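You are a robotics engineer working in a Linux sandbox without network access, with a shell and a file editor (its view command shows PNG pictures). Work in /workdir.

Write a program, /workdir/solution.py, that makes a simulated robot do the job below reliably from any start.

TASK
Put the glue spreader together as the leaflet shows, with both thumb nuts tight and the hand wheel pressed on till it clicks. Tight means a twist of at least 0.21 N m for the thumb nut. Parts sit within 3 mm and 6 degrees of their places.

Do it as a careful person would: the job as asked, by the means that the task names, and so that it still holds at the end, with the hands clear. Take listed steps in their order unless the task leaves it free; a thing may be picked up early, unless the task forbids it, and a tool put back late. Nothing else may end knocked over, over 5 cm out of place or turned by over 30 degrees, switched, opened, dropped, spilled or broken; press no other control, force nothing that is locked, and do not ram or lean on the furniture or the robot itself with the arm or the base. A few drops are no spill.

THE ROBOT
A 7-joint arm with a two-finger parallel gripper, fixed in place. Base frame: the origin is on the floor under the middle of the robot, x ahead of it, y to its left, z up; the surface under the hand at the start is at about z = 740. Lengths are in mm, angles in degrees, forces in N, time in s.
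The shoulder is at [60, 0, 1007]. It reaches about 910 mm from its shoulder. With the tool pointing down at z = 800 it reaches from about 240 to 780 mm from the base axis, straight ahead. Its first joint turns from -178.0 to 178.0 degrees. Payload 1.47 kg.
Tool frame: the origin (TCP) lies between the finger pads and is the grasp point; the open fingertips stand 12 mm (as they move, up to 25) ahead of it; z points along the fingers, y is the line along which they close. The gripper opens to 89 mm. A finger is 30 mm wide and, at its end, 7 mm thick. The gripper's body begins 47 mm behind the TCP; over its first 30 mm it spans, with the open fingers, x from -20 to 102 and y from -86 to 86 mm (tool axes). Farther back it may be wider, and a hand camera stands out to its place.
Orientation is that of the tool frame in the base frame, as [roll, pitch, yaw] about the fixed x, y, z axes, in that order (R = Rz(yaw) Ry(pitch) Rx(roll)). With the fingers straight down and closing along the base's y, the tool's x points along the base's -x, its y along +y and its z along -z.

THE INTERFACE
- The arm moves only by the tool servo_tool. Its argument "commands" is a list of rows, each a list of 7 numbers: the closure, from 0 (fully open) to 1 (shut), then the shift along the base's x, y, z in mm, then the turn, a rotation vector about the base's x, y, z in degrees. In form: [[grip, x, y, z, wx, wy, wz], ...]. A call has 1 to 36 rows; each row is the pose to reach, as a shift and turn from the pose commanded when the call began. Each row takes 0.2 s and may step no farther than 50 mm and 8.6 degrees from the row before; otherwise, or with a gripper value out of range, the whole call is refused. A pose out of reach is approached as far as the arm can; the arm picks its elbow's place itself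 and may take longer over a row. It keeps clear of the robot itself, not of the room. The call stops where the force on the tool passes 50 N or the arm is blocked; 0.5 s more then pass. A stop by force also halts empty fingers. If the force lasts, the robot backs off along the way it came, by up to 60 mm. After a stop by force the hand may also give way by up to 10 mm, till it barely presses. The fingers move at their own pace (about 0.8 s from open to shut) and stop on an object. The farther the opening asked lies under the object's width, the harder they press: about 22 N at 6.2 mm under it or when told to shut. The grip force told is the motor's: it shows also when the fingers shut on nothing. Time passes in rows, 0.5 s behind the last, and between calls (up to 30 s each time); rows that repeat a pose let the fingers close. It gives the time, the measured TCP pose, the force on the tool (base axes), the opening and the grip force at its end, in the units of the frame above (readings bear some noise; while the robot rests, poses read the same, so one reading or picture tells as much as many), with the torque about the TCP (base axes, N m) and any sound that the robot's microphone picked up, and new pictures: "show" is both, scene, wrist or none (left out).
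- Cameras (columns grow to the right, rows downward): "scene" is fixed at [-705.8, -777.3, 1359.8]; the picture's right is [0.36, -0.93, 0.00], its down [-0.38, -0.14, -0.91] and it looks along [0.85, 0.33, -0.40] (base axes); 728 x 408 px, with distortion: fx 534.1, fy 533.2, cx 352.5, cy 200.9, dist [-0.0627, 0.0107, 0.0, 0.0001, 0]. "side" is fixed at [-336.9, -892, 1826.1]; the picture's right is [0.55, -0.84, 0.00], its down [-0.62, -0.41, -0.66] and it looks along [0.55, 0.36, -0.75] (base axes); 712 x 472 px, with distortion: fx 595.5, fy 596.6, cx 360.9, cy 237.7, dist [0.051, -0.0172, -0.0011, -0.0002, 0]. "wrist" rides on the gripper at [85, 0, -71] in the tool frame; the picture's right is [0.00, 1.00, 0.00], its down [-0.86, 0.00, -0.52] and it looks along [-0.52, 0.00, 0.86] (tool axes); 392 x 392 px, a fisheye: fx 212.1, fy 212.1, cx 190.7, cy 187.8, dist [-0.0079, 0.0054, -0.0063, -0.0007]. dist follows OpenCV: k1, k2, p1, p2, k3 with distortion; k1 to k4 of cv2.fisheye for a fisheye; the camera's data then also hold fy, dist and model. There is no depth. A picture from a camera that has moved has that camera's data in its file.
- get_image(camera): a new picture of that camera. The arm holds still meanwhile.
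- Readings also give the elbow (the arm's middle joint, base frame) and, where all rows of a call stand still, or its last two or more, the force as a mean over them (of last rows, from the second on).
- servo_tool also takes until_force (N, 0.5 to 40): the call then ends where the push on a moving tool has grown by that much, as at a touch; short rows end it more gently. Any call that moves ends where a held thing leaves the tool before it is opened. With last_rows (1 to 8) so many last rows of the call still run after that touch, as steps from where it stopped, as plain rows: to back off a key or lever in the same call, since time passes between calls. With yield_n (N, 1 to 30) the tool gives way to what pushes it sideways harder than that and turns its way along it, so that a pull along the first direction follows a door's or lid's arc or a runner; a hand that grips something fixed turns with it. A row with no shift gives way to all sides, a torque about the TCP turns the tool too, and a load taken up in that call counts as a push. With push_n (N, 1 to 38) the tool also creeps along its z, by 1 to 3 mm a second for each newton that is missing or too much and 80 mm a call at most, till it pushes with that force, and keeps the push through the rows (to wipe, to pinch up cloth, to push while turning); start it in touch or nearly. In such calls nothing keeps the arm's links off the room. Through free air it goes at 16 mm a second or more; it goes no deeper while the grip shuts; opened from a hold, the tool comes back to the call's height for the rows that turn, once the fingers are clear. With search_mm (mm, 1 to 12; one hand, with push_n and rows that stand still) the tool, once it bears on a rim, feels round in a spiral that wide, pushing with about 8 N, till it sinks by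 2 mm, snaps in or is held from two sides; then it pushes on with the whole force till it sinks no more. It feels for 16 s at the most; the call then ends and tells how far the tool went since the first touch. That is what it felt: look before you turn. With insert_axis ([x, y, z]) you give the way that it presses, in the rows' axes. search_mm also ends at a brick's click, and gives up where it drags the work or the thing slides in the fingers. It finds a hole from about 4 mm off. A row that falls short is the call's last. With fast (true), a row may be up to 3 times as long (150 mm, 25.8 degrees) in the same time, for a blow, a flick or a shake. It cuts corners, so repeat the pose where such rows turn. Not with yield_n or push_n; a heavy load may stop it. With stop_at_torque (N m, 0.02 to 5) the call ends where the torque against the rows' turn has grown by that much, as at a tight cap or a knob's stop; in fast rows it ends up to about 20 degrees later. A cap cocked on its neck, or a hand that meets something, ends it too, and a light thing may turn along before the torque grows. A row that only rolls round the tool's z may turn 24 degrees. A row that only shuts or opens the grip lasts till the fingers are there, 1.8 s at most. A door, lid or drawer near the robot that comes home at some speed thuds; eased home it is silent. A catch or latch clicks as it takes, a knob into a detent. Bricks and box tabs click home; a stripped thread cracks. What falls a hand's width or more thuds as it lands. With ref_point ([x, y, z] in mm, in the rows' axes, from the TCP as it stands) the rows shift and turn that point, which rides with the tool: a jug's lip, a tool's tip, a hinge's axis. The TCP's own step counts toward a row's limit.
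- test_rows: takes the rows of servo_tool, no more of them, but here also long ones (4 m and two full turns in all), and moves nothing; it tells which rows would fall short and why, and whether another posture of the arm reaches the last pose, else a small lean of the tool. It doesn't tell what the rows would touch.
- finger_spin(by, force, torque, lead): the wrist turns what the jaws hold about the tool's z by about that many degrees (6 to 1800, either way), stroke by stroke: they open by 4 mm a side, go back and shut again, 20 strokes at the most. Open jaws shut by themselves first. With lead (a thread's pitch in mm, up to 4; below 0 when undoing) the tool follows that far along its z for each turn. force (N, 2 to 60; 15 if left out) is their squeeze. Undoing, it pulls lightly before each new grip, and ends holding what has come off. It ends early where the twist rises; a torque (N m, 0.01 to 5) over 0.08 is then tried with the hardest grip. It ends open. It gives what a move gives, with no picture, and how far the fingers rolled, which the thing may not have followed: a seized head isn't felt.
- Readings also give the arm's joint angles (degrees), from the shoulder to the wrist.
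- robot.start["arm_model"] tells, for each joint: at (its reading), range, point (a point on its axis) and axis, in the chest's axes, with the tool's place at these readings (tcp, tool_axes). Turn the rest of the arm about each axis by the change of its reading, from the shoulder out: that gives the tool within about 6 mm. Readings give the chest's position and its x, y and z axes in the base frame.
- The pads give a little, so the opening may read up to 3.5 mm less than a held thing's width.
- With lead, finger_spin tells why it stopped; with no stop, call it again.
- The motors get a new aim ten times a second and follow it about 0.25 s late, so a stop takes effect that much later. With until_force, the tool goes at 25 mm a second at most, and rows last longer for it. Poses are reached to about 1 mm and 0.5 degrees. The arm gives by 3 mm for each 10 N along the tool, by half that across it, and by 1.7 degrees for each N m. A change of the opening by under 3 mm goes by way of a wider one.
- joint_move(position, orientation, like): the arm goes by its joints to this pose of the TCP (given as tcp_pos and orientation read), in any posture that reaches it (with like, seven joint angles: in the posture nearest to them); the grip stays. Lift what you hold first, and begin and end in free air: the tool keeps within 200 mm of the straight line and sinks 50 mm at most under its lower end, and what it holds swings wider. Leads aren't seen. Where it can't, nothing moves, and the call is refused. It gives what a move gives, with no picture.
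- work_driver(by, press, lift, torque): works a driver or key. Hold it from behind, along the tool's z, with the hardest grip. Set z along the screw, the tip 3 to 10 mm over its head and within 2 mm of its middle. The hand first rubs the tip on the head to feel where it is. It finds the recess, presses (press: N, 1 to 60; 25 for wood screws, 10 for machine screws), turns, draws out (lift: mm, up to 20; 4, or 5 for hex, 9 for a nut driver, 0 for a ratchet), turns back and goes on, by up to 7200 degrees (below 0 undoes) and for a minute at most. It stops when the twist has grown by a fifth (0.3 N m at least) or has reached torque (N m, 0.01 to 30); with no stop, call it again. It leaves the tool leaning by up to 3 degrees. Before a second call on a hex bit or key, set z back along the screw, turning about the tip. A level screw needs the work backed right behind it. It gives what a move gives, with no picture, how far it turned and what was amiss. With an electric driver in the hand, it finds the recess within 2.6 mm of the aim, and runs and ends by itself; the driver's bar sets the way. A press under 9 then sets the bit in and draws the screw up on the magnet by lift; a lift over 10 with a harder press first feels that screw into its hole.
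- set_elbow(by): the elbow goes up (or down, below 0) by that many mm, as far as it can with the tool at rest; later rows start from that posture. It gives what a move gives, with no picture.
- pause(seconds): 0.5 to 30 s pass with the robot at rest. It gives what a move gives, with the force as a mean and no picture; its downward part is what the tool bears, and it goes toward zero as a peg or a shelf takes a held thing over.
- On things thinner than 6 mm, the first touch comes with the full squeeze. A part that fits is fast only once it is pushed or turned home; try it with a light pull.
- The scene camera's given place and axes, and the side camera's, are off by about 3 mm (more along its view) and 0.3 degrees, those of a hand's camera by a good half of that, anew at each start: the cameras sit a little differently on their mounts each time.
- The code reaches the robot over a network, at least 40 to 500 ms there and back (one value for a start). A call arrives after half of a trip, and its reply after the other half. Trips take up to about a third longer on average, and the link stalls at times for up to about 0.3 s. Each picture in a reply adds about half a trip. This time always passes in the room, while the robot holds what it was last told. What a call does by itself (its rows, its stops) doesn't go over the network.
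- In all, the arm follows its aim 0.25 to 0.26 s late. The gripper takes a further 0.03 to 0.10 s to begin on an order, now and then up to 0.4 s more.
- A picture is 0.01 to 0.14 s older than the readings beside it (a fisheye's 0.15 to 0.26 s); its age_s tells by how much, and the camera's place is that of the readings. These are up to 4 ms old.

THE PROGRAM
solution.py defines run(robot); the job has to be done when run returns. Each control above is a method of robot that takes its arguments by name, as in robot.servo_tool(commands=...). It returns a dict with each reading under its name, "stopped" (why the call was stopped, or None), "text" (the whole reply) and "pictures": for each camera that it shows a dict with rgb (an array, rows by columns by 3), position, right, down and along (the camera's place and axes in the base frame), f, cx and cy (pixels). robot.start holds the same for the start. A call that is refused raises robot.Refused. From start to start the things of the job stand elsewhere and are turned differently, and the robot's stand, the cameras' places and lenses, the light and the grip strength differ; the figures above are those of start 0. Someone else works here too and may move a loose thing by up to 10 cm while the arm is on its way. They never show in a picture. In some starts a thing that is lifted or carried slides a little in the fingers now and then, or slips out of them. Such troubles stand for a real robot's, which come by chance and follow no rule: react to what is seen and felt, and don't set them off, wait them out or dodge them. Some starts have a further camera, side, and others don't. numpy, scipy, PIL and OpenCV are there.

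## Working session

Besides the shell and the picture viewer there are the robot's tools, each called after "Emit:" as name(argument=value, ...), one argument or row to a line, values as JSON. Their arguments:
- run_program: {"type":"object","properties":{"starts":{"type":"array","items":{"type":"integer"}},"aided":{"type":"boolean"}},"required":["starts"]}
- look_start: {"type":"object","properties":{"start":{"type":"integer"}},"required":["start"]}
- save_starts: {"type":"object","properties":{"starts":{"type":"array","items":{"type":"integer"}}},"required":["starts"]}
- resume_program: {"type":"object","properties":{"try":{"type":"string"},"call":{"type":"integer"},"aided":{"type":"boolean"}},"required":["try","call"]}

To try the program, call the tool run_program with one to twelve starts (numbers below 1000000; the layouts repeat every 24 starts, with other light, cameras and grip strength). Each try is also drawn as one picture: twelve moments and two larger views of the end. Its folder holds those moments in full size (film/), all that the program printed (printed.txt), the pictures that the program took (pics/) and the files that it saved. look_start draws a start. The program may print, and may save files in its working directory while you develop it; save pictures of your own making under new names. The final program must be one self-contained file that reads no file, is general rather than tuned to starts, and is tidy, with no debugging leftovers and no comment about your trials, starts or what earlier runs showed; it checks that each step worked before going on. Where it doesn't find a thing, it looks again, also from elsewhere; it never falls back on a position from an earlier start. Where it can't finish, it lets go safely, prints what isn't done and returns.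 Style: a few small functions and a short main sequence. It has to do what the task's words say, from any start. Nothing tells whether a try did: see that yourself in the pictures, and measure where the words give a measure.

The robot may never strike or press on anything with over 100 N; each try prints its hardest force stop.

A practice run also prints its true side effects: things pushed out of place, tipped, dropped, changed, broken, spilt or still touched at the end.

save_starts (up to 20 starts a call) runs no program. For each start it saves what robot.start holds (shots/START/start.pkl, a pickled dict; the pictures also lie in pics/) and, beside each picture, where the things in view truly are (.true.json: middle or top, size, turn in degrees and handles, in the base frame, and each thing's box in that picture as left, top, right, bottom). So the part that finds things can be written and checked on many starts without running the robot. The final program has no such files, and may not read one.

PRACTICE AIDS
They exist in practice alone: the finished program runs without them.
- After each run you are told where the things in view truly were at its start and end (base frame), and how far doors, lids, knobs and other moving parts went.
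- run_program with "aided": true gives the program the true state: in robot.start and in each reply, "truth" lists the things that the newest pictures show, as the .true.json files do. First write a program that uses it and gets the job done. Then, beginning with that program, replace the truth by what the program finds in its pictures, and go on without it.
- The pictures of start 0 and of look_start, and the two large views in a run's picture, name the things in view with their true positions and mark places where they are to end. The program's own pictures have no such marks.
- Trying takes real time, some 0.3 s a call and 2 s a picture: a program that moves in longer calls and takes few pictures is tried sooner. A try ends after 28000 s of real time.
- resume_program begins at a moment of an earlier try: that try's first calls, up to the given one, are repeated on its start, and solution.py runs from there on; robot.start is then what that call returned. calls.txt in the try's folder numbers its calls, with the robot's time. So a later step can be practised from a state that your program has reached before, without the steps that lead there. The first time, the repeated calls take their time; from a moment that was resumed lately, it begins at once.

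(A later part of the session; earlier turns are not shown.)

```bash
cd /workdir && cat build.sh && wc -l src/*.py && cat src/90_job.py
```

```text
#!/bin/bash
cd /workdir
if [ "$1" = final ]; then cat src/*.py > solution.py; else cat src/*.py dev/hook.py > solution.py; fi
python3 -m py_compile solution.py && rm -rf __pycache__ && wc -l solution.py
   73 src/10_geometry.py
  112 src/20_shapes.py
  170 src/30_parts.py
  157 src/40_vision.py
   50 src/45_find.py
  117 src/50_arm.py
  135 src/60_cell.py
  124 src/70_plan.py
  216 src/75_survey.py
  126 src/80_hand.py
  195 src/90_job.py
 1475 total
# ---------------------------------------------------------------- the job

ATTEMPTS = 6
DRAW_LAG = 8  # how far the frame stays behind the hand that draws it


def over_stud(frame, step):
    """The tool pose that turns a nut which has just been put on."""
    return from_polar(*to_polar(frame @ pose(step.seat))[:2], BENCH + step.seat[2] + 38)


def seats_are_free(cell, frame):
    """Whether the hand could do the steps that are left with the frame at this pose."""
    others, steps = cell.named("leaflet") + cell.named("rack") + [Thing("frame", frame)], cell.steps_left()
    fitted = [Thing(step.name, frame @ pose(step.seat)) for step in STEPS]
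    return (all(strain(over_stud(frame, step)) < np.inf for step in steps if step.name == "thumb nut")
            and all(plan(STEPS[i].name, firm_grips(STEPS[i].name), others + fitted[:i], [seats(frame, STEPS[i])])
                    for i in reversed(range(len(STEPS) - len(steps), len(STEPS)))))


def plan_draw(cell):
    """The shortest move of the frame along its length that brings all seats within reach."""
    frame = cell.frame
    for shift in sorted(range(-200, 201, 20), key=abs):
        goal = frame.pose @ pose(shift * X)
        in_the_way = [t for t in cell.others(frame) if shift and not t.fitted
                      and blocked(frame.shape, pose(2 * Z) @ trail(frame.pose, goal), [t], 8)]
        if (all(t.name in LOOSE for t in in_the_way) and all(cell.on_bench(p) for p in apply(goal, frame.shape.corners[:4]))
                and all(seats_are_free(cell, goal @ pose(s * (10 if shift else 3) * X)) for s in SIDES)):
            return shift, in_the_way
    return 0, []


def draw_frame(cell, shift):
    """Take the frame by its leading post and slide it over the bench."""
    frame, way = cell.frame, shift * cell.frame.pose[:3, 0]
    leading = [grip for grip in PARTS["frame"].grips if grip.tool[0, 3] * shift > 0]
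    for grip in sorted(leading, key=lambda g: g.cost + strain(frame.pose @ g.tool)):
        ends = [Thing("frame", T) for T in (frame.pose, shifted(frame.pose, way))]
        if all(strain(end.pose @ grip.tool) < np.inf
               and hand_gets_to(end.pose @ grip.tool, grip.width + ROOM_TO_GRIP, end, cell.others(frame)) for end in ends):
            grasp(cell, frame, grip, pose())
            cell.check(cell.arm.along([shifted(cell.arm.pose, way)], 4))
            cell.check(cell.arm.along([cell.arm.pose], 4))
            move_frame(cell, ends[1].pose)
            return release(cell)
    raise Trouble("there is no way to take hold of the frame")


def make_room(cell):
    """Where the frame stands too far off or too near, clear its way and draw it."""
    for _ in range(3):
        shift, in_the_way = plan_draw(cell)
        if not shift:
            return
        reserved = [Thing("frame", cell.frame.pose @ pose(share * shift * X)) for share in (0.5, 1)]
        for thing in in_the_way:
            park(cell, thing, reserved)
        draw_frame(cell, shift + DRAW_LAG * np.sign(shift))
        survey(cell)


def park(cell, thing, reserved=()):
    """Move a part to a handy spot, turning it upright as far as one grip can."""
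    sides = pick_ups(thing), parking(cell, thing, reserved)
    found = plan(thing.name, PARTS[thing.name].grips, cell.others(thing), sides, cell.shunned)
    if not found:
        cell.shunned = []
        cell.things.remove(thing)
        raise Trouble(f"there is no way to take hold of the {thing.name}")
    toppled = thing.pose[2, 2] < 0.9
    pick(cell, thing, *found[:2])
    set_down(cell, found[2])
    if toppled:
        cell.things.remove(thing)
        inspect(cell, thing.name, thing.pose, 0)


def fetch(cell, step):
    """Take up the part for a step in a grip that suits its seat, by way of the bench if need be."""
    for shunned in [cell.shunned] * 2 + [()] * 3:
        loose = [thing for thing in cell.named(step.name) if not thing.fitted]
        if not loose:
            raise Trouble(f"the {step.name} is not to be seen")
        thing = min(loose, key=lambda t: norm(t.middle - SHOULDER))
        sides = pick_ups(thing), seats(cell.frame.pose, step)
        found = plan(step.name, firm_grips(step.name), cell.others(thing), sides, shunned)
        if found:
            pick(cell, thing, *found[:2])
            return found[2]
        park(cell, thing)
    raise Trouble(f"there is no good grip for the {step.name}")


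def check_frame(cell, view):
    frame = cell.frame
    T, match = best_of(fit([view], frame.shape, frame.pose @ pose(x * X), cell.covers(frame), reaches=(7, 4, 2)) for x in (0, 10, -10))
    if in_sight(view, frame) and (match < 0.25 or norm((T - frame.pose)[:3, 3]) > 4.5):
        raise Trouble("the frame is not where it was")


def insert(cell, step, seat):
    """Bring the held part over its seat, check how it is held, and feel it in."""
    hover = shifted(seat.pose, seat.way)
    for taps in (5, 12, 20):
        cell.travel(hover @ cell.grip.tool)
        check_frame(cell, measure_held(cell))
        if not cell.touch(hover @ cell.grip.tool, force=6) and feel_in(cell, seat, step.slack, taps):
            return
        if cell.arm.stopped == OUT_OF_REACH:
            cell.unwind(hover)
    raise Trouble(f"the {step.name} does not go in")


def tighten(cell, step):
    """Spin the nut down its stud till the twist is there."""
    arm, target = cell.arm, over_stud(cell.frame.pose, step)
    arm.set_opening(42)
    cell.travel(target)
    cell.creep(target)
    for _ in range(6):
        stopped = arm.note(arm.robot.finger_spin(by=1080, force=15, torque=0.3, lead=1.25))
        if stopped:
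            break
    arm.closure = 1 - arm.width / FULL_OPENING
    cell.creep(backed_off(arm.pose))
    if "rose to the torque" not in stopped:
        raise Trouble(f"the thumb nut did not get tight: {stopped}")


def press_on(cell, seat):
    """Push the wheel along the shaft, a little at a time, till it clicks."""
    arm, inward = cell.arm, -unit(seat.way)
    target = arm.aim
    for _ in range(20):
        if "snap" in arm.reply["text"]:
            return
        if -inward @ arm.reply["contact_force"] > 28:
            break
        target = shifted(target, 1.2 * inward)
        cell.check(arm.follow([target]))
    cell.creep(shifted(arm.pose, seat.way), 20)
    raise Trouble("the hand wheel did not click")


def check_seat(cell, thing):
    T, match = fit([cell.look()], thing.shape, thing.pose, cell.covers(), IN_PLACE, reaches=(3, 2, 1.5))
    if match < 0.3 or norm((T - thing.pose)[:3, 3]) > 3:
        raise Trouble(f"the {thing.name} is not to be seen in its seat")


def put_in(cell, step):
    seat = fetch(cell, step)
    thing = cell.held
    insert(cell, step, seat)
    if step.name == "hand wheel":
        press_on(cell, seat)
        thing.fitted = True
    release(cell)
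    thing.pose = shifted(seat.pose, seat.way - cell.frame.pose[:3, :3] @ step.entry)
    return thing


def do_step(cell, step):
    """Fit one part. It counts as fitted once it has clicked, or is seen in its seat."""
    seat = cell.frame.pose @ pose(step.seat)
    on_stud = [nut for nut in cell.named("thumb nut") if step.name == nut.name and norm((nut.pose - seat)[:2, 3]) < 3]
    thing = on_stud[0] if on_stud else put_in(cell, step)
    if not thing.fitted:
        cell.things.remove(thing)
        if step.name == "thumb nut":
            tighten(cell, step)
            thing.pose = seat
        check_seat(cell, thing)
        thing.fitted = True
        cell.things.append(thing)


def run(robot):
    cell, setbacks = Cell(robot), 0
    while setbacks < ATTEMPTS + 2:
        try:
            get_clear(cell)
            if setbacks >= ATTEMPTS or not cell.steps_left():
                break
            survey(cell)
            make_room(cell)
            for step in cell.steps_left():
                do_step(cell, step)
                setbacks, cell.shunned = 0, []
        except (Trouble, robot.Refused) as trouble:
            print(f"Setback: {trouble}.")
            setbacks += 1
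    left = ", ".join(step.name for step in cell.steps_left())
    print(f"Not done: {left}." if left else "The glue spreader is put together.")
```

```bash
cd /workdir && cat src/10_geometry.py src/20_shapes.py src/30_parts.py
```

```text
import contextlib
import functools
import itertools
from collections import namedtuple

import cv2
import numpy as np
from scipy.spatial.transform import Rotation

# ---------------------------------------------------------------- geometry

X, Y, Z = np.eye(3)


def rot(vector):
    """Rotation matrix of a rotation vector in degrees."""
    return cv2.Rodrigues(np.radians(np.asarray(vector, float)))[0]


def rot_vector(matrix):
    return np.degrees(Rotation.from_matrix(matrix).as_rotvec())


def pose(position=(0, 0, 0), turn=(0, 0, 0)):
    """4x4 pose from a position and a rotation vector or matrix."""
    result = np.eye(4)
    result[:3, :3] = rot(turn) if np.ndim(turn) == 1 else turn
    result[:3, 3] = position
    return result


def inv(T):
    return pose(-T[:3, :3].T @ T[:3, 3], T[:3, :3].T)


def apply(T, points):
    return np.asarray(points, float) @ T[:3, :3].T + T[:3, 3]


def shifted(T, shift):
    return pose(T[:3, 3] + shift, T[:3, :3])


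def turned(T, turn, about=None):
    """T turned by a rotation vector in base axes, about a point or its own origin."""
    about = T[:3, 3] if about is None else np.asarray(about, float)
    return pose(about, turn) @ shifted(T, -about)


def norm(v):
    return np.linalg.norm(v, axis=-1)


def unit(v):
    return v / (np.linalg.norm(v, axis=-1, keepdims=True) + 1e-12)


def bearing_of(v):
    return np.degrees(np.arctan2(v[1], v[0]))


def heading(angle):
    return rot(Z * angle)[:, 0]


def wrap(angle, period=360):
    return (angle + period / 2) % period - period / 2


def angle_between(a, b):
    return np.degrees(np.arccos(np.clip(unit(a) @ unit(b), -1, 1)))


# ---------------------------------------------------------------- shapes

class Solid:
    """Convex body between two rings of corners; a smooth one shows only its outline."""

    def __init__(self, low, high, smooth=False, drawn=True):
        middle = (low.mean(0) + high.mean(0)) / 2
        after, high_after = np.roll(low, -1, 0), np.roll(high, -1, 0)
        sides = unit(np.cross(after - low, high - low))
        sides *= np.sign(((low - middle) * sides).sum(1))[:, None]
        cap = np.tile(unit(high.mean(0) - low.mean(0)), (len(low), 1))
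        self.normals = np.r_[sides, cap[:1], -cap[:1]]
        self.offsets = (self.normals * np.r_[low, high[:1], low[:1]]).sum(1)
        self.corners = np.r_[low, high]
        self.skin = np.concatenate([self.corners, (low + high) / 2, (low + after) / 2, (high + high_after) / 2])
        self.edges = [(low, after, sides, -cap, False), (high, high_after, sides, cap, False),
                      (low, high, sides, np.roll(sides, 1, 0), smooth)] if drawn else []

    def depth(self, points):
        """How far points lie inside (below 0: outside)."""
        return (self.offsets - points @ self.normals.T).min(-1)

    def crossing(self, origin, rays):
        """Where the rays origin + t * ray enter and leave the body."""
        rate = rays @ self.normals.T
        t = (self.offsets - origin @ self.normals.T) / np.where(abs(rate) < 1e-9, 1e-9, rate)
        return np.where(rate <= -1e-9, t, -np.inf).max(1), np.where(rate > -1e-9, t, np.inf).min(1)


def ring(centre, radius, axis=2, corners=48, arc=(0, 360)):
    angles = np.radians(np.linspace(*arc, corners + 1))
    flat = np.c_[radius * np.cos(angles), radius * np.sin(angles), 0 * angles]
    return np.roll(flat, axis + 1, 1) + centre


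def box(xs, ys, zs, drawn=True):
    outline = [(xs[i], ys[j]) for i, j in ((0, 0), (1, 0), (1, 1), (0, 1))]
    return Solid(*(np.c_[outline, np.full(4, z)].astype(float) for z in zs), drawn=drawn)


def rod(axis, span, radius, at=(0, 0, 0), end_radius=None, corners=48):
    ends = [np.add(at, np.eye(3)[axis] * s) for s in span]
    radii = radius, end_radius or radius
    return Solid(*(ring(e, r, axis, corners)[:-1] for e, r in zip(ends, radii)), smooth=corners > 12)


def mark(line, normal):
    """A line on a face, such as the rim of a hole."""
    normals = np.tile(normal, (len(line) - 1, 1)).astype(float)
    return line[:-1], line[1:], normals, normals, False


class Shape:
    """A part as a set of solids, with points spread along its edges."""

    def __init__(self, solids, marks=(), step=3.0):
        self.solids = solids
        groups = [(e, s) for s in solids for e in s.edges] + [(m, None) for m in marks]
        columns = []
        for (start, end, left, right, smooth), owner in groups:
            length = norm(end - start)
            count = np.maximum(1, np.round(length / step)).astype(int)
            edge = np.repeat(np.arange(len(count)), count)
            share = np.concatenate([(np.arange(n) + 0.5) / n for n in count])
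            points = start[edge] + share[:, None] * (end - start)[edge]
            free = np.ones(len(edge), bool)
            for other in solids:
                if owner is not None and other is not owner:
                    free &= other.depth(points) < -0.2
            free &= (length[edge] > step / 2) | (edge % max(1, int(step / length.mean())) == 0)
            columns.append([c[free] for c in (points, unit(end - start)[edge], left[edge], right[edge],
                                              np.full(len(edge), smooth))])
        self.points, self.tangents, self.left, self.right, self.smooth = map(np.concatenate, zip(*columns))
        self.corners = np.concatenate([s.corners for s in solids])
        self.middle, self.half = (self.corners.min(0) + self.corners.max(0)) / 2, np.ptp(self.corners, axis=0) / 2
        self.radius = norm(self.corners - self.middle).max()
        probes = np.concatenate([self.corners, self.points])
        self.probes = probes[np.unique(np.round(probes / 4), axis=0, return_index=True)[1]]

    def touches(self, points, margin):
        for axis in range(3):
            points = points[abs(points[..., axis] - self.middle[axis]) < self.half[axis] + margin]
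        return len(points) > 0 and any(solid.depth(points).max() > -margin for solid in self.solids)

    def hides(self, eye, points, margin=1.0):
        """Which points the shape hides from the eye (all in the shape's axes)."""
        rays = points - eye
        hidden, length = np.zeros(len(points), bool), norm(rays)
        if not (norm(np.cross(self.middle - eye, rays)) < self.radius * length).any():
            return hidden
        for solid in self.solids:
            enter, leave = solid.crossing(eye, rays)
            hidden |= ((np.minimum(leave, 1) - enter) * length > margin) & (enter > 0)
        return hidden

    def seen_from(self, eye):
        """Indices of the edge points that an eye sees."""
        rays = unit(eye - self.points)
        left, right = (rays * self.left).sum(1), (rays * self.right).sum(1)
        shown = np.flatnonzero(np.where(self.smooth, left * right < 0, np.maximum(left, right) > 0.05))
        return shown[~self.hides(eye, self.points[shown], np.where(self.smooth[shown], 6, 1))]


def collide(a, at_a, b, at_b, margin):
    """Whether two shapes come within a margin of each other; the first may have many poses."""
    a_in_b = inv(at_b) @ np.reshape(at_a, (-1, 4, 4))
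    a_in_b = a_in_b[norm(a_in_b[:, :3] @ [*a.middle, 1] - b.middle) < a.radius + b.radius + margin]
    turns, shifts = a_in_b[:, :3, :3], a_in_b[:, None, :3, 3]
    return len(a_in_b) > 0 and (a.touches((b.probes - shifts) @ turns, margin)
                                or b.touches(a.probes @ turns.transpose(0, 2, 1) + shifts, margin))


# ---------------------------------------------------------------- the parts
# The frame's axes: x along the rollers toward the hand wheel, y away from the feed table,
# z up from the bench. All other parts have their x along the frame's x when they are fitted.

BENCH = 740.0
POST_X, POST_TOP, STUD_Y, STUD_TOP = 90.3, 137.5, 25.0, 157.0
SIDES = (1, -1)


def frame_shape():
    solids = [box((-108, 108), (-98, 60), (0, 12)), box((-62, 62), (-97, -56), (77, 80.3))]
    for s in SIDES:
        xs = (s * (POST_X - 5.9), s * (POST_X + 5.9))
        solids += [box(xs, (t * 13.7, t * 37), (12, POST_TOP)) for t in SIDES]
        solids += [box(xs, (-13.7, 13.7), (12, 40)), box((s * 45, s * 55), (-89.7, -66.6), (12, 77)),
                   rod(2, (POST_TOP, STUD_TOP), 3.9, (s * POST_X, s * STUD_Y, 0), corners=24)]
    return Shape(solids)


def pan_shape():
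    solids = [box((-58, 58), (-24, 24), (0, 2), drawn=False), box((-62, 62), (-28, 28), (1.5, 2.5))]
    for s in SIDES:
        solids += [box((-60, 60), (s * 27, s * 29), (3, 32), False), box((s * 61, s * 63), (-26, 26), (3, 32), False)]
    corners = np.array([(1, 1, 1), (-1, 1, 1), (-1, -1, 1), (1, -1, 1), (1, 1, 1)])
    return Shape(solids, [mark(corners * size, Z) for size in ((63, 29, 32), (61, 27, 32), (60, 26, 3))])


def bearing_shape(height):
    solids, marks = [box((-10.6, 10.6), (-6.7, 6.7), (6.7 * (height > 30), height - 6.7), drawn=False)], []
    for s in SIDES:
        solids += [box((s * 6.7, s * 10.6), (t * 6.7, t * 17), (0, height)) for t in SIDES]
        solids += [box((-6.7, 6.7), (s * 6.7, s * 13), (0, height))]
        marks += [mark(ring((s * 10.6, 0, height), 6.7, 0, 12, (180, 360)), X * s),
                  mark(ring((s * 10.6, 0, 0), 6.7, 0, 12, (0, 180)) * (1, 1, height > 30), X * s)]
    return Shape(solids, marks, step=1.5)


def roller_shape(driven):
    solids = [rod(0, (-55, 55), 23.9), rod(0, (-104, -78), 5.9), rod(0, (78, 112 if driven else 104), 5.9)]
    solids += [rod(0, (s * 55, s * 78), 8.9) for s in SIDES] + [rod(0, (112, 128), 3.9)] * driven
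    return Shape(solids)


def bridge_shape():
    solids, marks = [box((-75.5, 75.5), (-11.5, 11.5), (22, 30))], []
    for s in SIDES:
        solids += [box((s * 75.5, s * 105), (-36.8, 36.8), (22, 30)), box((s * 85, s * 96), (-12, 12), (0, 22))]
        marks += [mark(ring((s * POST_X, s * STUD_Y, 30), 5.1, corners=16), Z)]
    return Shape(solids, marks)


def nut_shape():
    knob = Solid(*(ring(Z * z, 15, corners=10, arc=(18, 378))[:-1] for z in (5.8, 17)))
    return Shape([knob, rod(2, (0, 5.8), 8.5)], [mark(ring(Z * 17, 4.7, corners=16), Z)], step=1.5)


def wheel_shape():
    knob = -20 * Z
    return Shape([rod(0, (-5.5, 5.5), 28), rod(0, (-10, -5.5), 10), rod(0, (5.5, 15), 2.5, knob, 5),
                  rod(0, (15, 23.5), 5, knob)], step=2)


def leaflet_shape():
    side = np.array([(0, 0, 0), (0, 111, 275), (0, 130, 0)], float)
    sheet = np.array([side[j] + 210 * s * X for j, s in ((0, 1), (1, 1), (1, -1), (0, -1), (0, 1))])
    return Shape([Solid(side - 210 * X, side + 210 * X, drawn=False)], [mark(sheet, unit(Z * 111 - Y * 275))], step=8)


def rack_shape():
    rests = [box((s * 85, s * 95), (y - 12, y + 12), (8, 40)) for s in SIDES for y in (0, -80)]
    return Shape([box((-125, 125), (-116, 124), (0, 8)), box((-32, -22), (69, 99), (8, 62)), *rests], step=5)


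def grips(sites, holds, spins=(0,)):
    """Tool poses all round a part, in its axes.

    A site is (point, closing axis, width, cost); a hold says how far the fingertips reach past it and aside of it."""
    result = []
    for (point, closing, width, cost), tilt, side in itertools.product(sites, np.arange(-180, 180, 7.5), SIDES):
        along, across = rot(closing * tilt) @ (Y if closing[2] else -Z), closing * side
        at_site = pose(point, np.c_[np.cross(across, along), across, along])
        for (bite, aside), spin in itertools.product(holds, spins):
            tool = pose(turn=X * spin) @ at_site @ pose((aside, 0, bite - tip_reach(width)))
            result.append(Grip(tool, width, cost + (holds[0][0] - bite) / 6 + (aside / 6) ** 2))
    return result


def tip_reach(opening):
    """How far the fingertips stand ahead of the TCP."""
    return np.sqrt(55.0 ** 2 - (opening / 2 - 9) ** 2) - 30


@functools.cache
def hand_shape(opening):
    """The gripper with its camera, in tool axes."""
    def slab(xs, ys, z):
        return box(xs, ys, (z, z + 1)).corners[:4]

    tip, pad = tip_reach(opening), opening / 2
    solids = [Solid(slab((-20, 29), (-50, 50), -46), slab((-38, 38), (-50, 50), -150)),
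              rod(2, (-260, -150), 48, corners=12), box((-58, -25), (-17, 17), (-117, -75)),
              box((75, 111), (-15, 15), (-96, -60)), box((38, 75), (-6, 6), (-122, -88))]
    for s in SIDES:
        def span(inner, outer):
            return s * (pad + inner), s * (pad + outer)
        solids += [Solid(slab((-15, 15), span(0, 7), tip), slab((-15, 15), span(0, 13), tip - 37)),
                   Solid(slab((-15, 15), span(3, 19), tip - 37), slab((-15, 15), span(8 - pad, 48), tip - 68))]
    return Shape(solids, step=6)


Grip = namedtuple("Grip", "tool width cost")
# twins: the poses in which a part looks the same; rests: the turns in which it can lie, the handiest first
Part = namedtuple("Part", "shape colour count twins rests grips", defaults=(1, [np.eye(4)], [0 * X], []))
LOOSE_GRIP = 20  # grips that cost this much only serve to move a part about the bench
HALF_TURNS = [pose(turn=Z * a) for a in (0, 180)]
SPINS = [pose(turn=X * a) for a in range(0, 360, 10)]
ANY_SIDE = [0 * X, 90 * X, 90 * Y, 180 * X]
SMALL_HOLDS = [(5, 0), (1, 0), *itertools.product((5, 1), (-12, -6, 6, 12))]
PAN_SITES = ([((x, s * 28, 24), Y, 2, 1 + abs(x) / 30) for x in (0, 38, -38) for s in SIDES]
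             + [((s * 62, 0, 24), X, 2, 3) for s in SIDES] + [((x, 0, 24), Y, 58, abs(x) / 30) for x in (0, 38, -38)]
             + [((x, 0, 8), Y, 58, LOOSE_GRIP) for x in (0, 50, -50)] + [((0, s * 16, 16), Z, 32, LOOSE_GRIP) for s in SIDES])
BRIDGE_SITES = ([((x, 0, 26), Y, 23, abs(x) / 15) for x in (0, 25, -25, 50, -50)]
                + [((s * POST_X, t * 29, 26), X, 29.5, 8) for s in SIDES for t in SIDES]
                + [((s * POST_X, 0, 7), X, 11, LOOSE_GRIP) for s in SIDES])
POST_SITES = [site for s in SIDES for site in (((s * POST_X, -25, 122), X, 11.8, 0), ((s * POST_X, 0, 112), Y, 74, 20))]
ROLLER_GRIPS = grips([((x, 0, 0), Y, 48, abs(x) / 5) for x in (0, 10, -10)], [(9, 0), (6, 0)])


def bearing_sites(height):
    point = (0, 0, height)
    return [(point, X, 21.2, 0), (point, Y, 34, 1), *((point, unit(10.6 * X + s * 17 * Y), 40, LOOSE_GRIP) for s in SIDES)]


PARTS = {
    "leaflet": Part(leaflet_shape(), "white"),
    "rack": Part(rack_shape(), "wood"),
    "frame": Part(frame_shape(), "green", grips=grips(POST_SITES, [(4, 0), (0, 0)])),
    "pan": Part(pan_shape(), "yellow", 1, HALF_TURNS, ANY_SIDE, grips(PAN_SITES, [(0, 0), (-2, 0)])),
    "bridge": Part(bridge_shape(), "pale", 1, HALF_TURNS, [0 * X, 42 * X, 90 * X, 180 * X], grips(BRIDGE_SITES, [(9, 0), (5, 0), (1, 0)])),
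    "rubber roller": Part(roller_shape(False), "red", 1, [h @ s for h in HALF_TURNS for s in SPINS], grips=ROLLER_GRIPS),
    "grooved roller": Part(roller_shape(True), "pale", 1, SPINS, grips=ROLLER_GRIPS),
    "hand wheel": Part(wheel_shape(), "dark", rests=[22.5 * X, -22.5 * X, 157.5 * X, -90 * Y, 113 * Y],
                       grips=grips([((x, 0, 0), Y, 55, abs(x) / 6) for x in (0, 4, 8)], [(10, 0), (4, 0)], np.arange(0, 180, 22.5))),
    "tall bearing": Part(bearing_shape(50), "pale", 2, [h @ f for h in HALF_TURNS for f in (pose(), pose(50 * Z, 180 * X))],
                         ANY_SIDE[:3], grips(bearing_sites(42), [(9, 0), (6, 0), (2, 0), (2, 7), (2, -7)])),
    "brass bearing": Part(bearing_shape(18), "yellow", 2, HALF_TURNS, ANY_SIDE, grips(bearing_sites(11), SMALL_HOLDS)),
    "thumb nut": Part(nut_shape(), "dark", 2, [pose(turn=Z * a) for a in range(0, 360, 36)], ANY_SIDE,
                      grips([((0, 0, 11), X, 28.5, 0)], SMALL_HOLDS)),
}
IN_RACK = {"rubber roller": pose((0, 0, 39)), "grooved roller": pose((0, -80, 39)), "hand wheel": pose((-7, 84, 47))}

# seat: the part's place in the frame's axes; entry: from there to where it is just clear;
# slack: how far short of its seat the hand may leave it; drops: heights from which it may slide home by itself
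Step = namedtuple("Step", "name seat entry slack drops", defaults=[2.5, (0,)])
STEPS = [Step("pan", (0, 0, 12), 12 * Z),
         *(Step("brass bearing", (s * POST_X, 0, 40), 102 * Z, drops=(32, 38, 44)) for s in SIDES),
         Step("grooved roller", (0, 0, 58), 92 * Z),
         *(Step("tall bearing", (s * POST_X, 0, 58), 84 * Z) for s in SIDES),
         Step("rubber roller", (0, 0, 108), 42 * Z),
         Step("bridge", (0, 0, 115.5), 27 * Z),
         *(Step("thumb nut", (s * POST_X, s * STUD_Y, 145.5), 16 * Z, 9.5) for s in SIDES),
         Step("hand wheel", (122, 0, 58), 23 * X, 12)]


def resting(name, turn, yaws):
    """The poses of a part that lies on the bench with this turn, its middle over the origin."""
    shape, poses = PARTS[name].shape, [pose(turn=rot(Z * yaw) @ rot(turn)) for yaw in yaws]
    return [shifted(T, (*-apply(T, shape.middle)[:2], BENCH - apply(T, shape.corners)[:, 2].min())) for T in poses]
```

```bash
cd /workdir && cat src/40_vision.py src/45_find.py src/50_arm.py src/60_cell.py
```

```text
# ---------------------------------------------------------------- seeing

# Ranges of log(red / green), log(blue / green) and log(green), each counted from the bench's own.
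COLOURS = {"green": ((-9, -0.65), (-0.1, 1.2), (-9, 9)), "yellow": ((-0.25, 0.8), (-9, -0.4), (-9, 9)),
           "red": ((0.8, 9), (-0.2, 9), (-9, 9)), "pale": ((-0.8, 0.1), (0.3, 1.3), (-1.6, 9)),
           "dark": ((-0.62, 0.2), (0.25, 1.3), (-9, -0.5)), "wood": ((-0.15, 0.5), (-0.4, 0.25), (-9, 9)),
           "white": ((-0.8, 0.1), (0.3, 1.3), (0.2, 9))}
ON_BENCH = np.array([50, 50, 0.02, 0.01, 0.01, 30])  # how far a fit may shift (mm) and turn (degrees) a thing
Mask = namedtuple("Mask", "patches sizes centres")  # patches: a number for each pixel, 0 for other colours, -1 if hidden


class View:
    """One picture of the hand's fisheye camera."""

    def __init__(self, picture, tool, opening):
        self.light = (picture["rgb"].astype(np.float32) / 255) ** 2.2
        logs = np.log(cv2.GaussianBlur(self.light, (0, 0), 0.8) + 0.002)
        self.tint = logs[..., [0, 2, 1]] - logs[..., 1:2] * (1, 1, 0)
        axes = np.array([picture[k] for k in ("right", "down", "along")], float).T
        self.told = self.eye = pose(picture["position"], Rotation.from_matrix(axes).as_matrix())
        self.focal, self.centre = np.array([[picture["f"], picture["fy"]], [picture["cx"], picture["cy"]]], float)
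        self.bend = [*picture["dist"][::-1], 1]
        self.tool, self.size = tool, np.array(self.light.shape[1::-1])
        self.pixels = np.dstack(np.meshgrid(*map(np.arange, self.size)))
        far = self.eye[:3, 3] + 300 * self.rays(self.pixels[1::3, 1::3])
        hand = hand_shape(round(opening)).hides(apply(inv(tool), self.eye[:3, 3]), apply(inv(tool), far.reshape(-1, 3)))
        hand = cv2.resize(hand.reshape(far.shape[:2]).astype(np.uint8), self.size, interpolation=cv2.INTER_NEAREST)
        self.open = (norm(self.pixels - self.centre) < self.focal[0]) & (cv2.dilate(hand, np.ones((7, 7))) == 0)
        self.opening = opening

    def project(self, points):
        local = apply(inv(self.eye), points)
        off_axis = norm(local[..., :2]) + 1e-9
        angle = np.minimum(np.arctan2(off_axis, local[..., 2]), 1.35)
        return self.centre + self.focal * local[..., :2] * (angle * np.polyval(self.bend, angle ** 2) / off_axis)[..., None]

    def rays(self, pixels):
        flat = (np.asarray(pixels, float) - self.centre) / self.focal
        bent = angle = norm(flat) + 1e-9
        for _ in range(3):
            angle = bent / np.polyval(self.bend, np.minimum(angle, 1.1) ** 2)
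        return np.concatenate([flat * (np.sin(angle) / bent)[..., None], np.cos(angle)[..., None]], -1) @ self.eye[:3, :3].T

    def on_level(self, pixels, height):
        rays = self.rays(pixels)
        return self.eye[:3, 3] + rays * ((height - self.eye[2, 3]) / np.minimum(rays[..., 2:], -0.05))

    def coloured(self, colour, bench_tint):
        low, high = np.array(COLOURS[colour]).T + bench_tint
        return ((self.tint > low) & (self.tint < high)).all(-1)

    def outline(self, shape, T):
        """The pixels that a shape covers."""
        mask = np.zeros(self.size[::-1], np.uint8)
        for solid in shape.solids:
            corners = np.round(16 * self.project(apply(T, solid.skin))).astype(np.int32)
            cv2.fillConvexPoly(mask, cv2.convexHull(corners), 1, shift=4)
        return mask > 0

    def edge_offsets(self, pixels, normals, reach):
        """How far along each normal the nearest strong edge lies, and its contrast."""
        steps = np.arange(-reach - 1, reach + 1.01, 0.5)
        across = pixels[:, None] + steps[:, None] * normals[:, None]
        lines = [(across + k * normals[:, None, ::-1] * (1, -1)).astype(np.float32) for k in (-1, 0, 1)]
        profile = sum(cv2.remap(self.light, q[..., 0], q[..., 1], cv2.INTER_CUBIC) for q in lines) / 3
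        slope, steps = norm(profile[:, 2:] - profile[:, :-2]), steps[1:-1]
        peaks = (slope[:, 1:-1] >= slope[:, 2:]) & (slope[:, 1:-1] > slope[:, :-2])
        merit = peaks * slope[:, 1:-1] * np.exp(-(steps[1:-1] / reach) ** 2)
        row, best = np.arange(len(pixels)), merit.argmax(1) + 1
        before, at, after = (slope[row, best + k] for k in (-1, 0, 1))
        offsets = steps[best] + np.clip(0.25 * (before - after) / (before - 2 * at + after - 1e-9), -0.25, 0.25)
        return offsets, (merit.max(1) > 0) * 0.6 * at / (norm(profile[row, best + 1]) + 0.02) ** 0.55

    def edges(self, shape, T, covers, reach):
        """A shape's visible edge points, with pixel offset, weight, and pixels gained per mm of shift."""
        eye = self.eye[:3, 3]
        shown = shape.seen_from(apply(inv(T), eye))
        pixels = self.project(apply(T, shape.points[shown]))
        shown = shown[(norm(pixels - self.centre) < self.focal[0]) & ((pixels > 5) & (pixels < self.size - 6)).all(1)]
        for cover, at in [(hand_shape(round(self.opening)), self.tool), *covers]:
            shown = shown[~cover.hides(apply(inv(at), eye), apply(inv(at) @ T, shape.points[shown]))]
        points = apply(T, shape.points[shown])
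        if not len(points):
            return points, np.zeros(0), np.zeros(0), points
        pixels = self.project(points)
        flow = np.stack([self.project(points + 0.1 * axis) - pixels for axis in (X, Y, Z)], 1) / 0.1
        normals = unit(np.einsum("ni,nij->nj", shape.tangents[shown] @ T[:3, :3].T, flow))[:, ::-1] * (1, -1)
        offsets, contrast = self.edge_offsets(pixels, normals, reach)
        return points, offsets, np.clip((contrast - 0.008) / 0.04, 0, 1), np.einsum("nij,nj->ni", flow, normals)


def twist_rows(points, gain, T):
    """How the offsets change as the points shift and turn with the axes T."""
    return np.c_[gain @ T[:3, :3], np.radians(np.cross(points - T[:3, 3], gain)) @ T[:3, :3]]


def robust_solve(rows, offsets, weights, freedom, tolerance, so_far=0):
    """The step that best explains the offsets, given how free each unknown is and how far it has gone."""
    step, weights = np.zeros(rows.shape[1]), weights * min(1, 150 / (weights.sum() + 1))
    for _ in range(6):
        weighted = rows.T * weights / (1 + ((offsets - rows @ step) / tolerance) ** 2)
        step = np.linalg.solve(weighted @ rows + np.diag(freedom ** -2.0), weighted @ offsets - so_far / freedom ** 2)
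    return step


def fit(views, shape, T, covers=(), freedom=ON_BENCH, axes=np.eye(3), reaches=(5, 3, 2, 1.5)):
    """Lay a shape's edges on the pictures; returns its pose and the share of edges that match."""
    so_far = np.zeros(6)
    for reach in reaches:
        points, offsets, weights, gain = map(np.concatenate, zip(*(v.edges(shape, T, covers, reach) for v in views)))
        if len(points) < 12:
            return T, 0.0
        pivot = pose(apply(T, shape.middle), axes)
        rows = twist_rows(points, gain, pivot)
        step = robust_solve(rows, offsets, weights, freedom, max(0.3, reach / 5), so_far)
        T, so_far = pivot @ pose(step[:3], step[3:]) @ inv(pivot) @ T, so_far + step
    return T, float(np.mean(weights * np.exp(-((offsets - rows @ step) / 0.7) ** 2)))


def best_of(fits):
    return max(fits, key=lambda found: found[1])


def fit_mount(views, shape, T, covers):
    """Fit the camera's seat on the hand along with the pose of a thing seen from several sides."""
    mount = inv(views[0].told) @ views[0].eye
    for reach in (5, 4, 3, 2, 2, 1.5):
        parts = []
        for view in views:
            view.eye = view.told @ mount
            points, offsets, weights, gain = view.edges(shape, T, covers, reach)
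            parts.append((np.c_[twist_rows(points, gain, T), -twist_rows(points, gain, view.eye)], offsets, weights))
        freedom = np.r_[50, 50, 0.01, 0.01, 0.01, 30, [10] * 3, [2] * 3]
        step = robust_solve(*map(np.concatenate, zip(*parts)), freedom, max(0.3, reach / 5))
        T, mount = T @ pose(step[:3], step[3:6]), mount @ pose(step[6:9], step[9:])
    return T, mount


def blobs(view, mask, height, least):
    """Where the patches of a mask lie if they are at this height, largest first."""
    points = view.on_level(mask.centres[1:], height)
    areas = mask.sizes[1:] * (norm(points - view.eye[:3, 3]) / view.focal[0]) ** 2
    return [points[i] for i in np.argsort(-areas) if areas[i] > least]


def slide_outline(view, evidence, shape, T, reach):
    """Shift a pose so that its outline holds the most evidence and its surround the least."""
    inside = view.outline(shape, T).astype(np.uint8)
    surround = cv2.dilate(inside, np.ones((7, 7))) - inside
    left, top, width, height = cv2.boundingRect(inside + surround)
    if inside.sum() < 20 or not surround.any():
        return T, 0.0
    template = (inside / inside.sum() - 0.7 * surround / surround.sum())[top:top + height, left:left + width]
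    window = np.pad(evidence, reach)[top:top + height + 2 * reach, left:left + width + 2 * reach]
    _, score, _, shift = cv2.minMaxLoc(cv2.matchTemplate(window, template.astype(np.float32), cv2.TM_CCORR))
    middle = apply(T, shape.middle)
    return shifted(T, view.on_level(view.project(middle) + shift - reach, middle[2]) - middle), score


def agreement(views, masks, shape, T):
    """How well a pose's outlines match the colour patches that they lie on, from 0 to 1."""
    total, weights = 0, 3
    for view, mask in zip(views, masks):
        under = mask.patches[view.outline(shape, T)]
        visible, hits = (under >= 0).sum(), under[under > 0]
        total += np.sqrt(visible) * len(hits) / (visible + mask.sizes[np.unique(hits)].sum() - len(hits) + 1)
        weights += np.sqrt(visible)
    return total / weights


def climb(views, masks, shape, T, shifts=(X, Y), turns=(Z,)):
    """Shift and turn a pose for as long as it agrees better."""
    best, step = agreement(views, masks, shape, T), shape.radius / 6
    while step > 2.5:
        moves = [shifted(T, s * step * axis) for s in SIDES for axis in shifts]
        moves += [turned(T, axis * np.degrees(s * step / shape.radius), apply(T, shape.middle)) for s in SIDES for axis in turns]
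        scores = [agreement(views, masks, shape, move) for move in moves]
        if max(scores) > best + 0.002:
            best, T = max(scores), moves[np.argmax(scores)]
        else:
            step /= 2
    return T


def search(views, masks, shape, rests, covers, allowed):
    """Every pose in which the pictures may show a shape, as (score, pose), the best first."""
    found, tried, sides = [], [], np.sort(2 * shape.half)
    seeds = [(norm(view.project(point) - view.centre), point, view, mask) for view, mask in zip(views, masks)
             for point in blobs(view, mask, apply(rests[0], shape.middle)[2], 0.07 * sides[1] * sides[2])]
    for _, point, view, mask in sorted(seeds, key=lambda seed: seed[0]):
        if not allowed(point) or sum(weight for weight, p in tried if norm(p - point) < shape.radius) >= 3:
            continue
        reach = int(4 + 0.5 * shape.radius * view.focal[0] / norm(point - view.eye[:3, 3]))
        evidence = np.float32(np.where(mask.patches < 0, 0.3, mask.patches > 0))
        starts = [shifted(rest, (point - apply(rest, shape.middle)) * (1, 1, 0)) for rest in rests]
        tries = sorted((slide_outline(view, evidence, shape, T, reach) for T in starts), key=lambda t: -t[1])
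        nearest = sorted(views, key=lambda v: norm(v.project(point) - v.centre))[:3]
        best = 0
        for T, rough in tries[:4]:
            if rough > max(0.3, tries[0][1] - 0.12):
                T, match = fit(nearest, shape, climb(views, masks, shape, T), covers, reaches=(7, 5, 3, 2, 1.5))
                found.append((match * agreement(views, masks, shape, T), T))
                best = max(best, found[-1][0])
        tried.append((3 if best > 0.3 else 1, point))
    return sorted(found, key=lambda f: -f[0])


# ---------------------------------------------------------------- the arm

SHOULDER = np.array([60.0, 0.0, 1007.0])
HAND_DOWN = np.diag([1.0, -1.0, -1.0])  # fingers down, camera on the far side
FLANGE, WRIST = 247, 76  # the wrist lies this far behind the TCP, and this far off the tool's axis
FULL_OPENING = 89.0
OUT_OF_REACH = "out of reach"


class Trouble(Exception):
    """A step did not go as planned."""


def to_polar(T):
    """A tool pose as seen from the shoulder: azimuth, radius, height, two leans and roll."""
    offset = T[:3, 3] - SHOULDER
    azimuth = bearing_of(offset)
    R = rot(-Z * azimuth) @ T[:3, :3] @ HAND_DOWN
    lean = unit(np.cross(Z, R[:, 2])) * angle_between(Z, R[:, 2])
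    return np.array([azimuth, norm(offset[:2]), T[2, 3], lean[0], -lean[1], bearing_of(rot(-lean) @ R[:, 0])])


def from_polar(azimuth, radius, height, lean_left=0, lean_out=0, roll=0):
    position = SHOULDER * (1, 1, 0) + radius * heading(azimuth) + Z * height
    return pose(position, rot(Z * azimuth) @ rot((lean_left, -lean_out, 0)) @ rot(Z * roll) @ HAND_DOWN)


def wrist_of(T):
    """Where the wrist is when the arm is stretched, for one tool pose or many."""
    flange, along = T[..., :3, 3] - FLANGE * T[..., :3, 2], T[..., :3, 2]
    inward = SHOULDER - flange
    return flange + WRIST * unit(inward - along * (inward * along).sum(-1, keepdims=True))


def spare_reach(T):
    """How much farther the arm could stretch at this tool pose."""
    return 648 - norm(wrist_of(T) - SHOULDER)


def pulled_in(T, radius=np.inf):
    """A tool pose moved toward the shoulder till it is within this radius and within reach."""
    outward = (T[:3, 3] - SHOULDER) * (1, 1, 0)
    T = shifted(T, -unit(outward) * max(0, norm(outward) - radius))
    for _ in range(5):
        T = shifted(T, -unit(outward) * max(0, 8 - spare_reach(T)))
    return T


def between(a, b, share):
    turn = rot_vector(b[:3, :3] @ a[:3, :3].T)
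    return turned(shifted(a, share * (b[:3, 3] - a[:3, 3])), share * turn)


class Arm:
    def __init__(self, robot):
        self.robot, self.closure = robot, 0.0
        self.note(robot.start)

    def note(self, reply, aim=None):
        """Take in the readings; the measured pose scatters round the commanded one, which rows count from."""
        self.reply, self.width, self.joints = reply, reply["width"], np.array(reply["joint angles"])
        self.stopped = reply["stopped"] or OUT_OF_REACH * (OUT_OF_REACH in reply["text"])
        self.pose = pose(reply["tcp_pos"], Rotation.from_euler("xyz", reply["orientation"], True).as_matrix())
        if aim is not None and "on the row's line" in self.stopped:
            way = (aim - self.aim)[:3, 3]
            self.aim = between(self.aim, aim, np.clip((self.pose - self.aim)[:3, 3] @ way / (way @ way + 1e-9), 0, 1))
        else:
            self.aim = self.pose if aim is None or self.stopped else between(aim, self.pose, 0.15)
        return self.stopped

    def follow(self, poses, **options):
        """Run through the poses; returns why the arm stopped early, if it did."""
        for first in range(0, len(poses), 36):
            chunk = poses[first:first + 36]
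            rows = [[self.closure, *(T - self.aim)[:3, 3], *rot_vector(T[:3, :3] @ self.aim[:3, :3].T)] for T in chunk]
            self.note(self.robot.servo_tool(commands=np.array(rows).tolist(), **options), chunk[-1])
            if self.stopped:
                break
        return self.stopped

    def along(self, poses, step, **options):
        """Follow a path, easing in and out, in rows of at most `step` mm."""
        path = [self.aim, *poses]
        legs = [max(norm((b - a)[:3, 3]) / step, norm(rot_vector(b[:3, :3] @ a[:3, :3].T)) / 7.5, 1e-6)
                for a, b in zip(path, path[1:])]
        pace = np.r_[0.3, 0.6, np.ones(int(sum(legs))), 0.6, 0.3] if sum(legs) > 1 else np.ones(1)
        marks = np.interp(np.cumsum(pace[:-1]) / pace.sum() * sum(legs), np.cumsum([0, *legs]), range(len(path)))
        return self.follow([between(path[int(m)], path[int(m) + 1], m % 1) for m in marks] + path[-1:], **options)

    def swing(self, target, step, raised):
        """Move on an arc round the shoulder, each pose raised as needed, without winding the wrist past its stop."""
        start, end = to_polar(self.aim), to_polar(target)
        if abs(start[5]) > 120 and start[5] * self.joints[6] > 0:
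            start[5] -= 360 * np.sign(start[5])
        if abs(end[5]) > 174 and end[5] * start[5] < 0:
            end[5] -= 360 * np.sign(end[5])
        return self.along([raised(from_polar(*polar)) for polar in np.linspace(start, end, 25)[1:]], step)

    def force_at(self, target):
        """The mean force on the tool once it rests at a pose close by."""
        self.follow([target] * 5)
        return np.array(self.reply.get("mean force", self.reply["contact_force"]))

    def set_opening(self, opening):
        self.closure = float(np.clip(1 - opening / FULL_OPENING, 0, 1))
        self.follow([self.aim])

    def unwind(self, target):
        """Go by the joints into the plain posture with the elbow up, if there is a way."""
        azimuth, angles = float(to_polar(target)[0]), Rotation.from_matrix(target[:3, :3]).as_euler("xyz", True)
        for first_joint in (azimuth, azimuth / 2):
            with contextlib.suppress(self.robot.Refused):
                return self.note(self.robot.joint_move(position=target[:3, 3].tolist(), orientation=angles.tolist(),
                                                       like=[first_joint, -20, 0, 130, 0, 50, 0]), target)
        return None


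# ---------------------------------------------------------------- the work place

CLEAR = BENCH + STUD_TOP + 28  # height at which hand and load pass over everything but the leaflet
NEAR = 630  # radius within which they pass the leaflet
NO_LOAD = np.zeros((0, 3))


class Thing:
    def __init__(self, name, T):
        self.name, self.shape, self.pose, self.fitted = name, PARTS[name].shape, T, False

    @property
    def middle(self):
        return apply(self.pose, self.shape.middle)


def above(T, load=NO_LOAD, clear=CLEAR):
    """A tool pose raised till the hand and its load (corners in tool axes) are clear of the frame."""
    lowest = apply(T, np.r_[hand_shape(21).corners, load])[:, 2].min()
    return pulled_in(shifted(T, Z * max(0, clear - lowest)))


def at_rest(azimuth):
    return from_polar(azimuth, 430, 1030, 0, 22)


def backed_off(T):
    return pulled_in(T @ pose(-45 * Z))


class Cell:
    """The arm, and what is known of the things round it."""

    def __init__(self, robot):
        self.arm, self.things, self.mount, self.dice = Arm(robot), [], np.eye(4), np.random.default_rng(0)
        self.shunned = []  # tool poses in which a grasp has failed or the arm fell short
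        self.frame = self.held = self.grip = self.bench_tint = self.bench = self.bare = None

    def named(self, name):
        return [thing for thing in self.things if thing.name == name]

    def lacks(self, name):
        return len(self.named(name)) < PARTS[name].count

    def steps_left(self):
        return STEPS[sum(thing.fitted for thing in self.things):]

    def others(self, *but):
        return [thing for thing in self.things if thing not in but]

    def covers(self, but=None):
        return [(thing.shape, thing.pose) for thing in self.others(but)]

    def on_bench(self, point, margin=0):
        return cv2.pointPolygonTest(self.bench, tuple(map(float, point[:2])), True) > margin

    def check(self, stopped=None):
        """Make sure that a move ran through, and that the part is still in the fingers."""
        if self.arm.stopped == OUT_OF_REACH:
            self.shunned.append(self.arm.pose)
        if self.held and (self.arm.width < self.grip.width / 2 or "left the tool" in self.arm.stopped):
            thing, self.held = self.held, None
            self.things.remove(thing)
            raise Trouble(f"the {thing.name} slipped out of the fingers")
        if stopped:
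            raise Trouble(f"the arm was stopped: {stopped}")

    def touch(self, target, step=5, force=8):
        """Move till the target or a touch; tells whether it ended early."""
        stopped = self.arm.along([target], step, until_force=force)
        self.check()
        return bool(stopped)

    def creep(self, target, force=8):
        if self.touch(target, force=force):
            raise Trouble("the hand is held up on its way")

    def raised(self, T, clear=CLEAR):
        return above(T, apply(inv(self.grip.tool), self.held.shape.corners) if self.held else NO_LOAD, clear)

    def glide(self, *poses):
        for T in poses:
            if not np.allclose(T[:3], self.arm.pose[:3], atol=(0.03, 0.03, 0.03, 3)):
                self.check(self.arm.along([T], self.pace))

    @property
    def pace(self):
        return 20 if self.held else 40

    def unwind(self, target):
        """Bring the arm into its plain posture, in free air and facing the target."""
        stopped = self.arm.along([pulled_in(self.raised(self.arm.pose, CLEAR + 75), 500)], self.pace)
        self.check(stopped != OUT_OF_REACH and stopped)
        self.check(self.arm.unwind(self.raised(at_rest(to_polar(target)[0]), CLEAR + 75)))

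    def travel(self, target):
        """Rise, swing over everything and stop above the target."""
        start, end = self.raised(self.arm.pose), self.raised(target)
        self.glide(start, pulled_in(start, NEAR))
        swing = functools.partial(self.arm.swing, pulled_in(end, NEAR), self.pace, self.raised)
        stopped = swing()
        if stopped == OUT_OF_REACH or not stopped and abs(self.arm.joints[[2, 4]]).max() > (145 if self.held else 90):
            self.unwind(end)
            stopped = swing()
        self.check(stopped)
        self.glide(end)

    def look(self):
        view = View(self.arm.robot.get_image(camera="wrist")["pictures"]["wrist"], self.arm.pose, self.arm.width)
        view.eye = view.told @ self.mount
        if self.held:
            self.held.pose = self.arm.pose @ inv(self.grip.tool)
        return view

    def look_from(self, T):
        self.travel(T)
        return self.look()

    def mask(self, view, name, *but):
        """The patches of this part's colour, leaving out what the hand and known things hide."""
        shown, hidden = view.coloured(PARTS[name].colour, self.bench_tint), ~view.open
        for thing in self.others(*but):
            if not (thing.name == "rack" and name in IN_RACK):
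                alike = thing.name in ("leaflet", "rack") or PARTS[name].colour in ("pale", "dark", PARTS[thing.name].colour)
                hidden = hidden | view.outline(thing.shape, thing.pose) & (alike | ~shown)
        closed = cv2.morphologyEx(np.uint8(shown), cv2.MORPH_CLOSE, np.ones((15, 15) if name == "leaflet" else (3, 3)))
        _, patches, stats, centres = cv2.connectedComponentsWithStats(closed & ~hidden)
        return Mask(np.where(hidden, -1, patches), stats[:, cv2.CC_STAT_AREA], centres)

    def refit(self, thing, views):
        """Fit a known thing anew; returns how well the pictures show it, and its pose."""
        T, match = fit(views, thing.shape, thing.pose, self.covers(thing), reaches=(7, 4, 3, 2, 1.5))
        return match * agreement(views, [self.mask(view, thing.name, thing) for view in views], thing.shape, T), T
```

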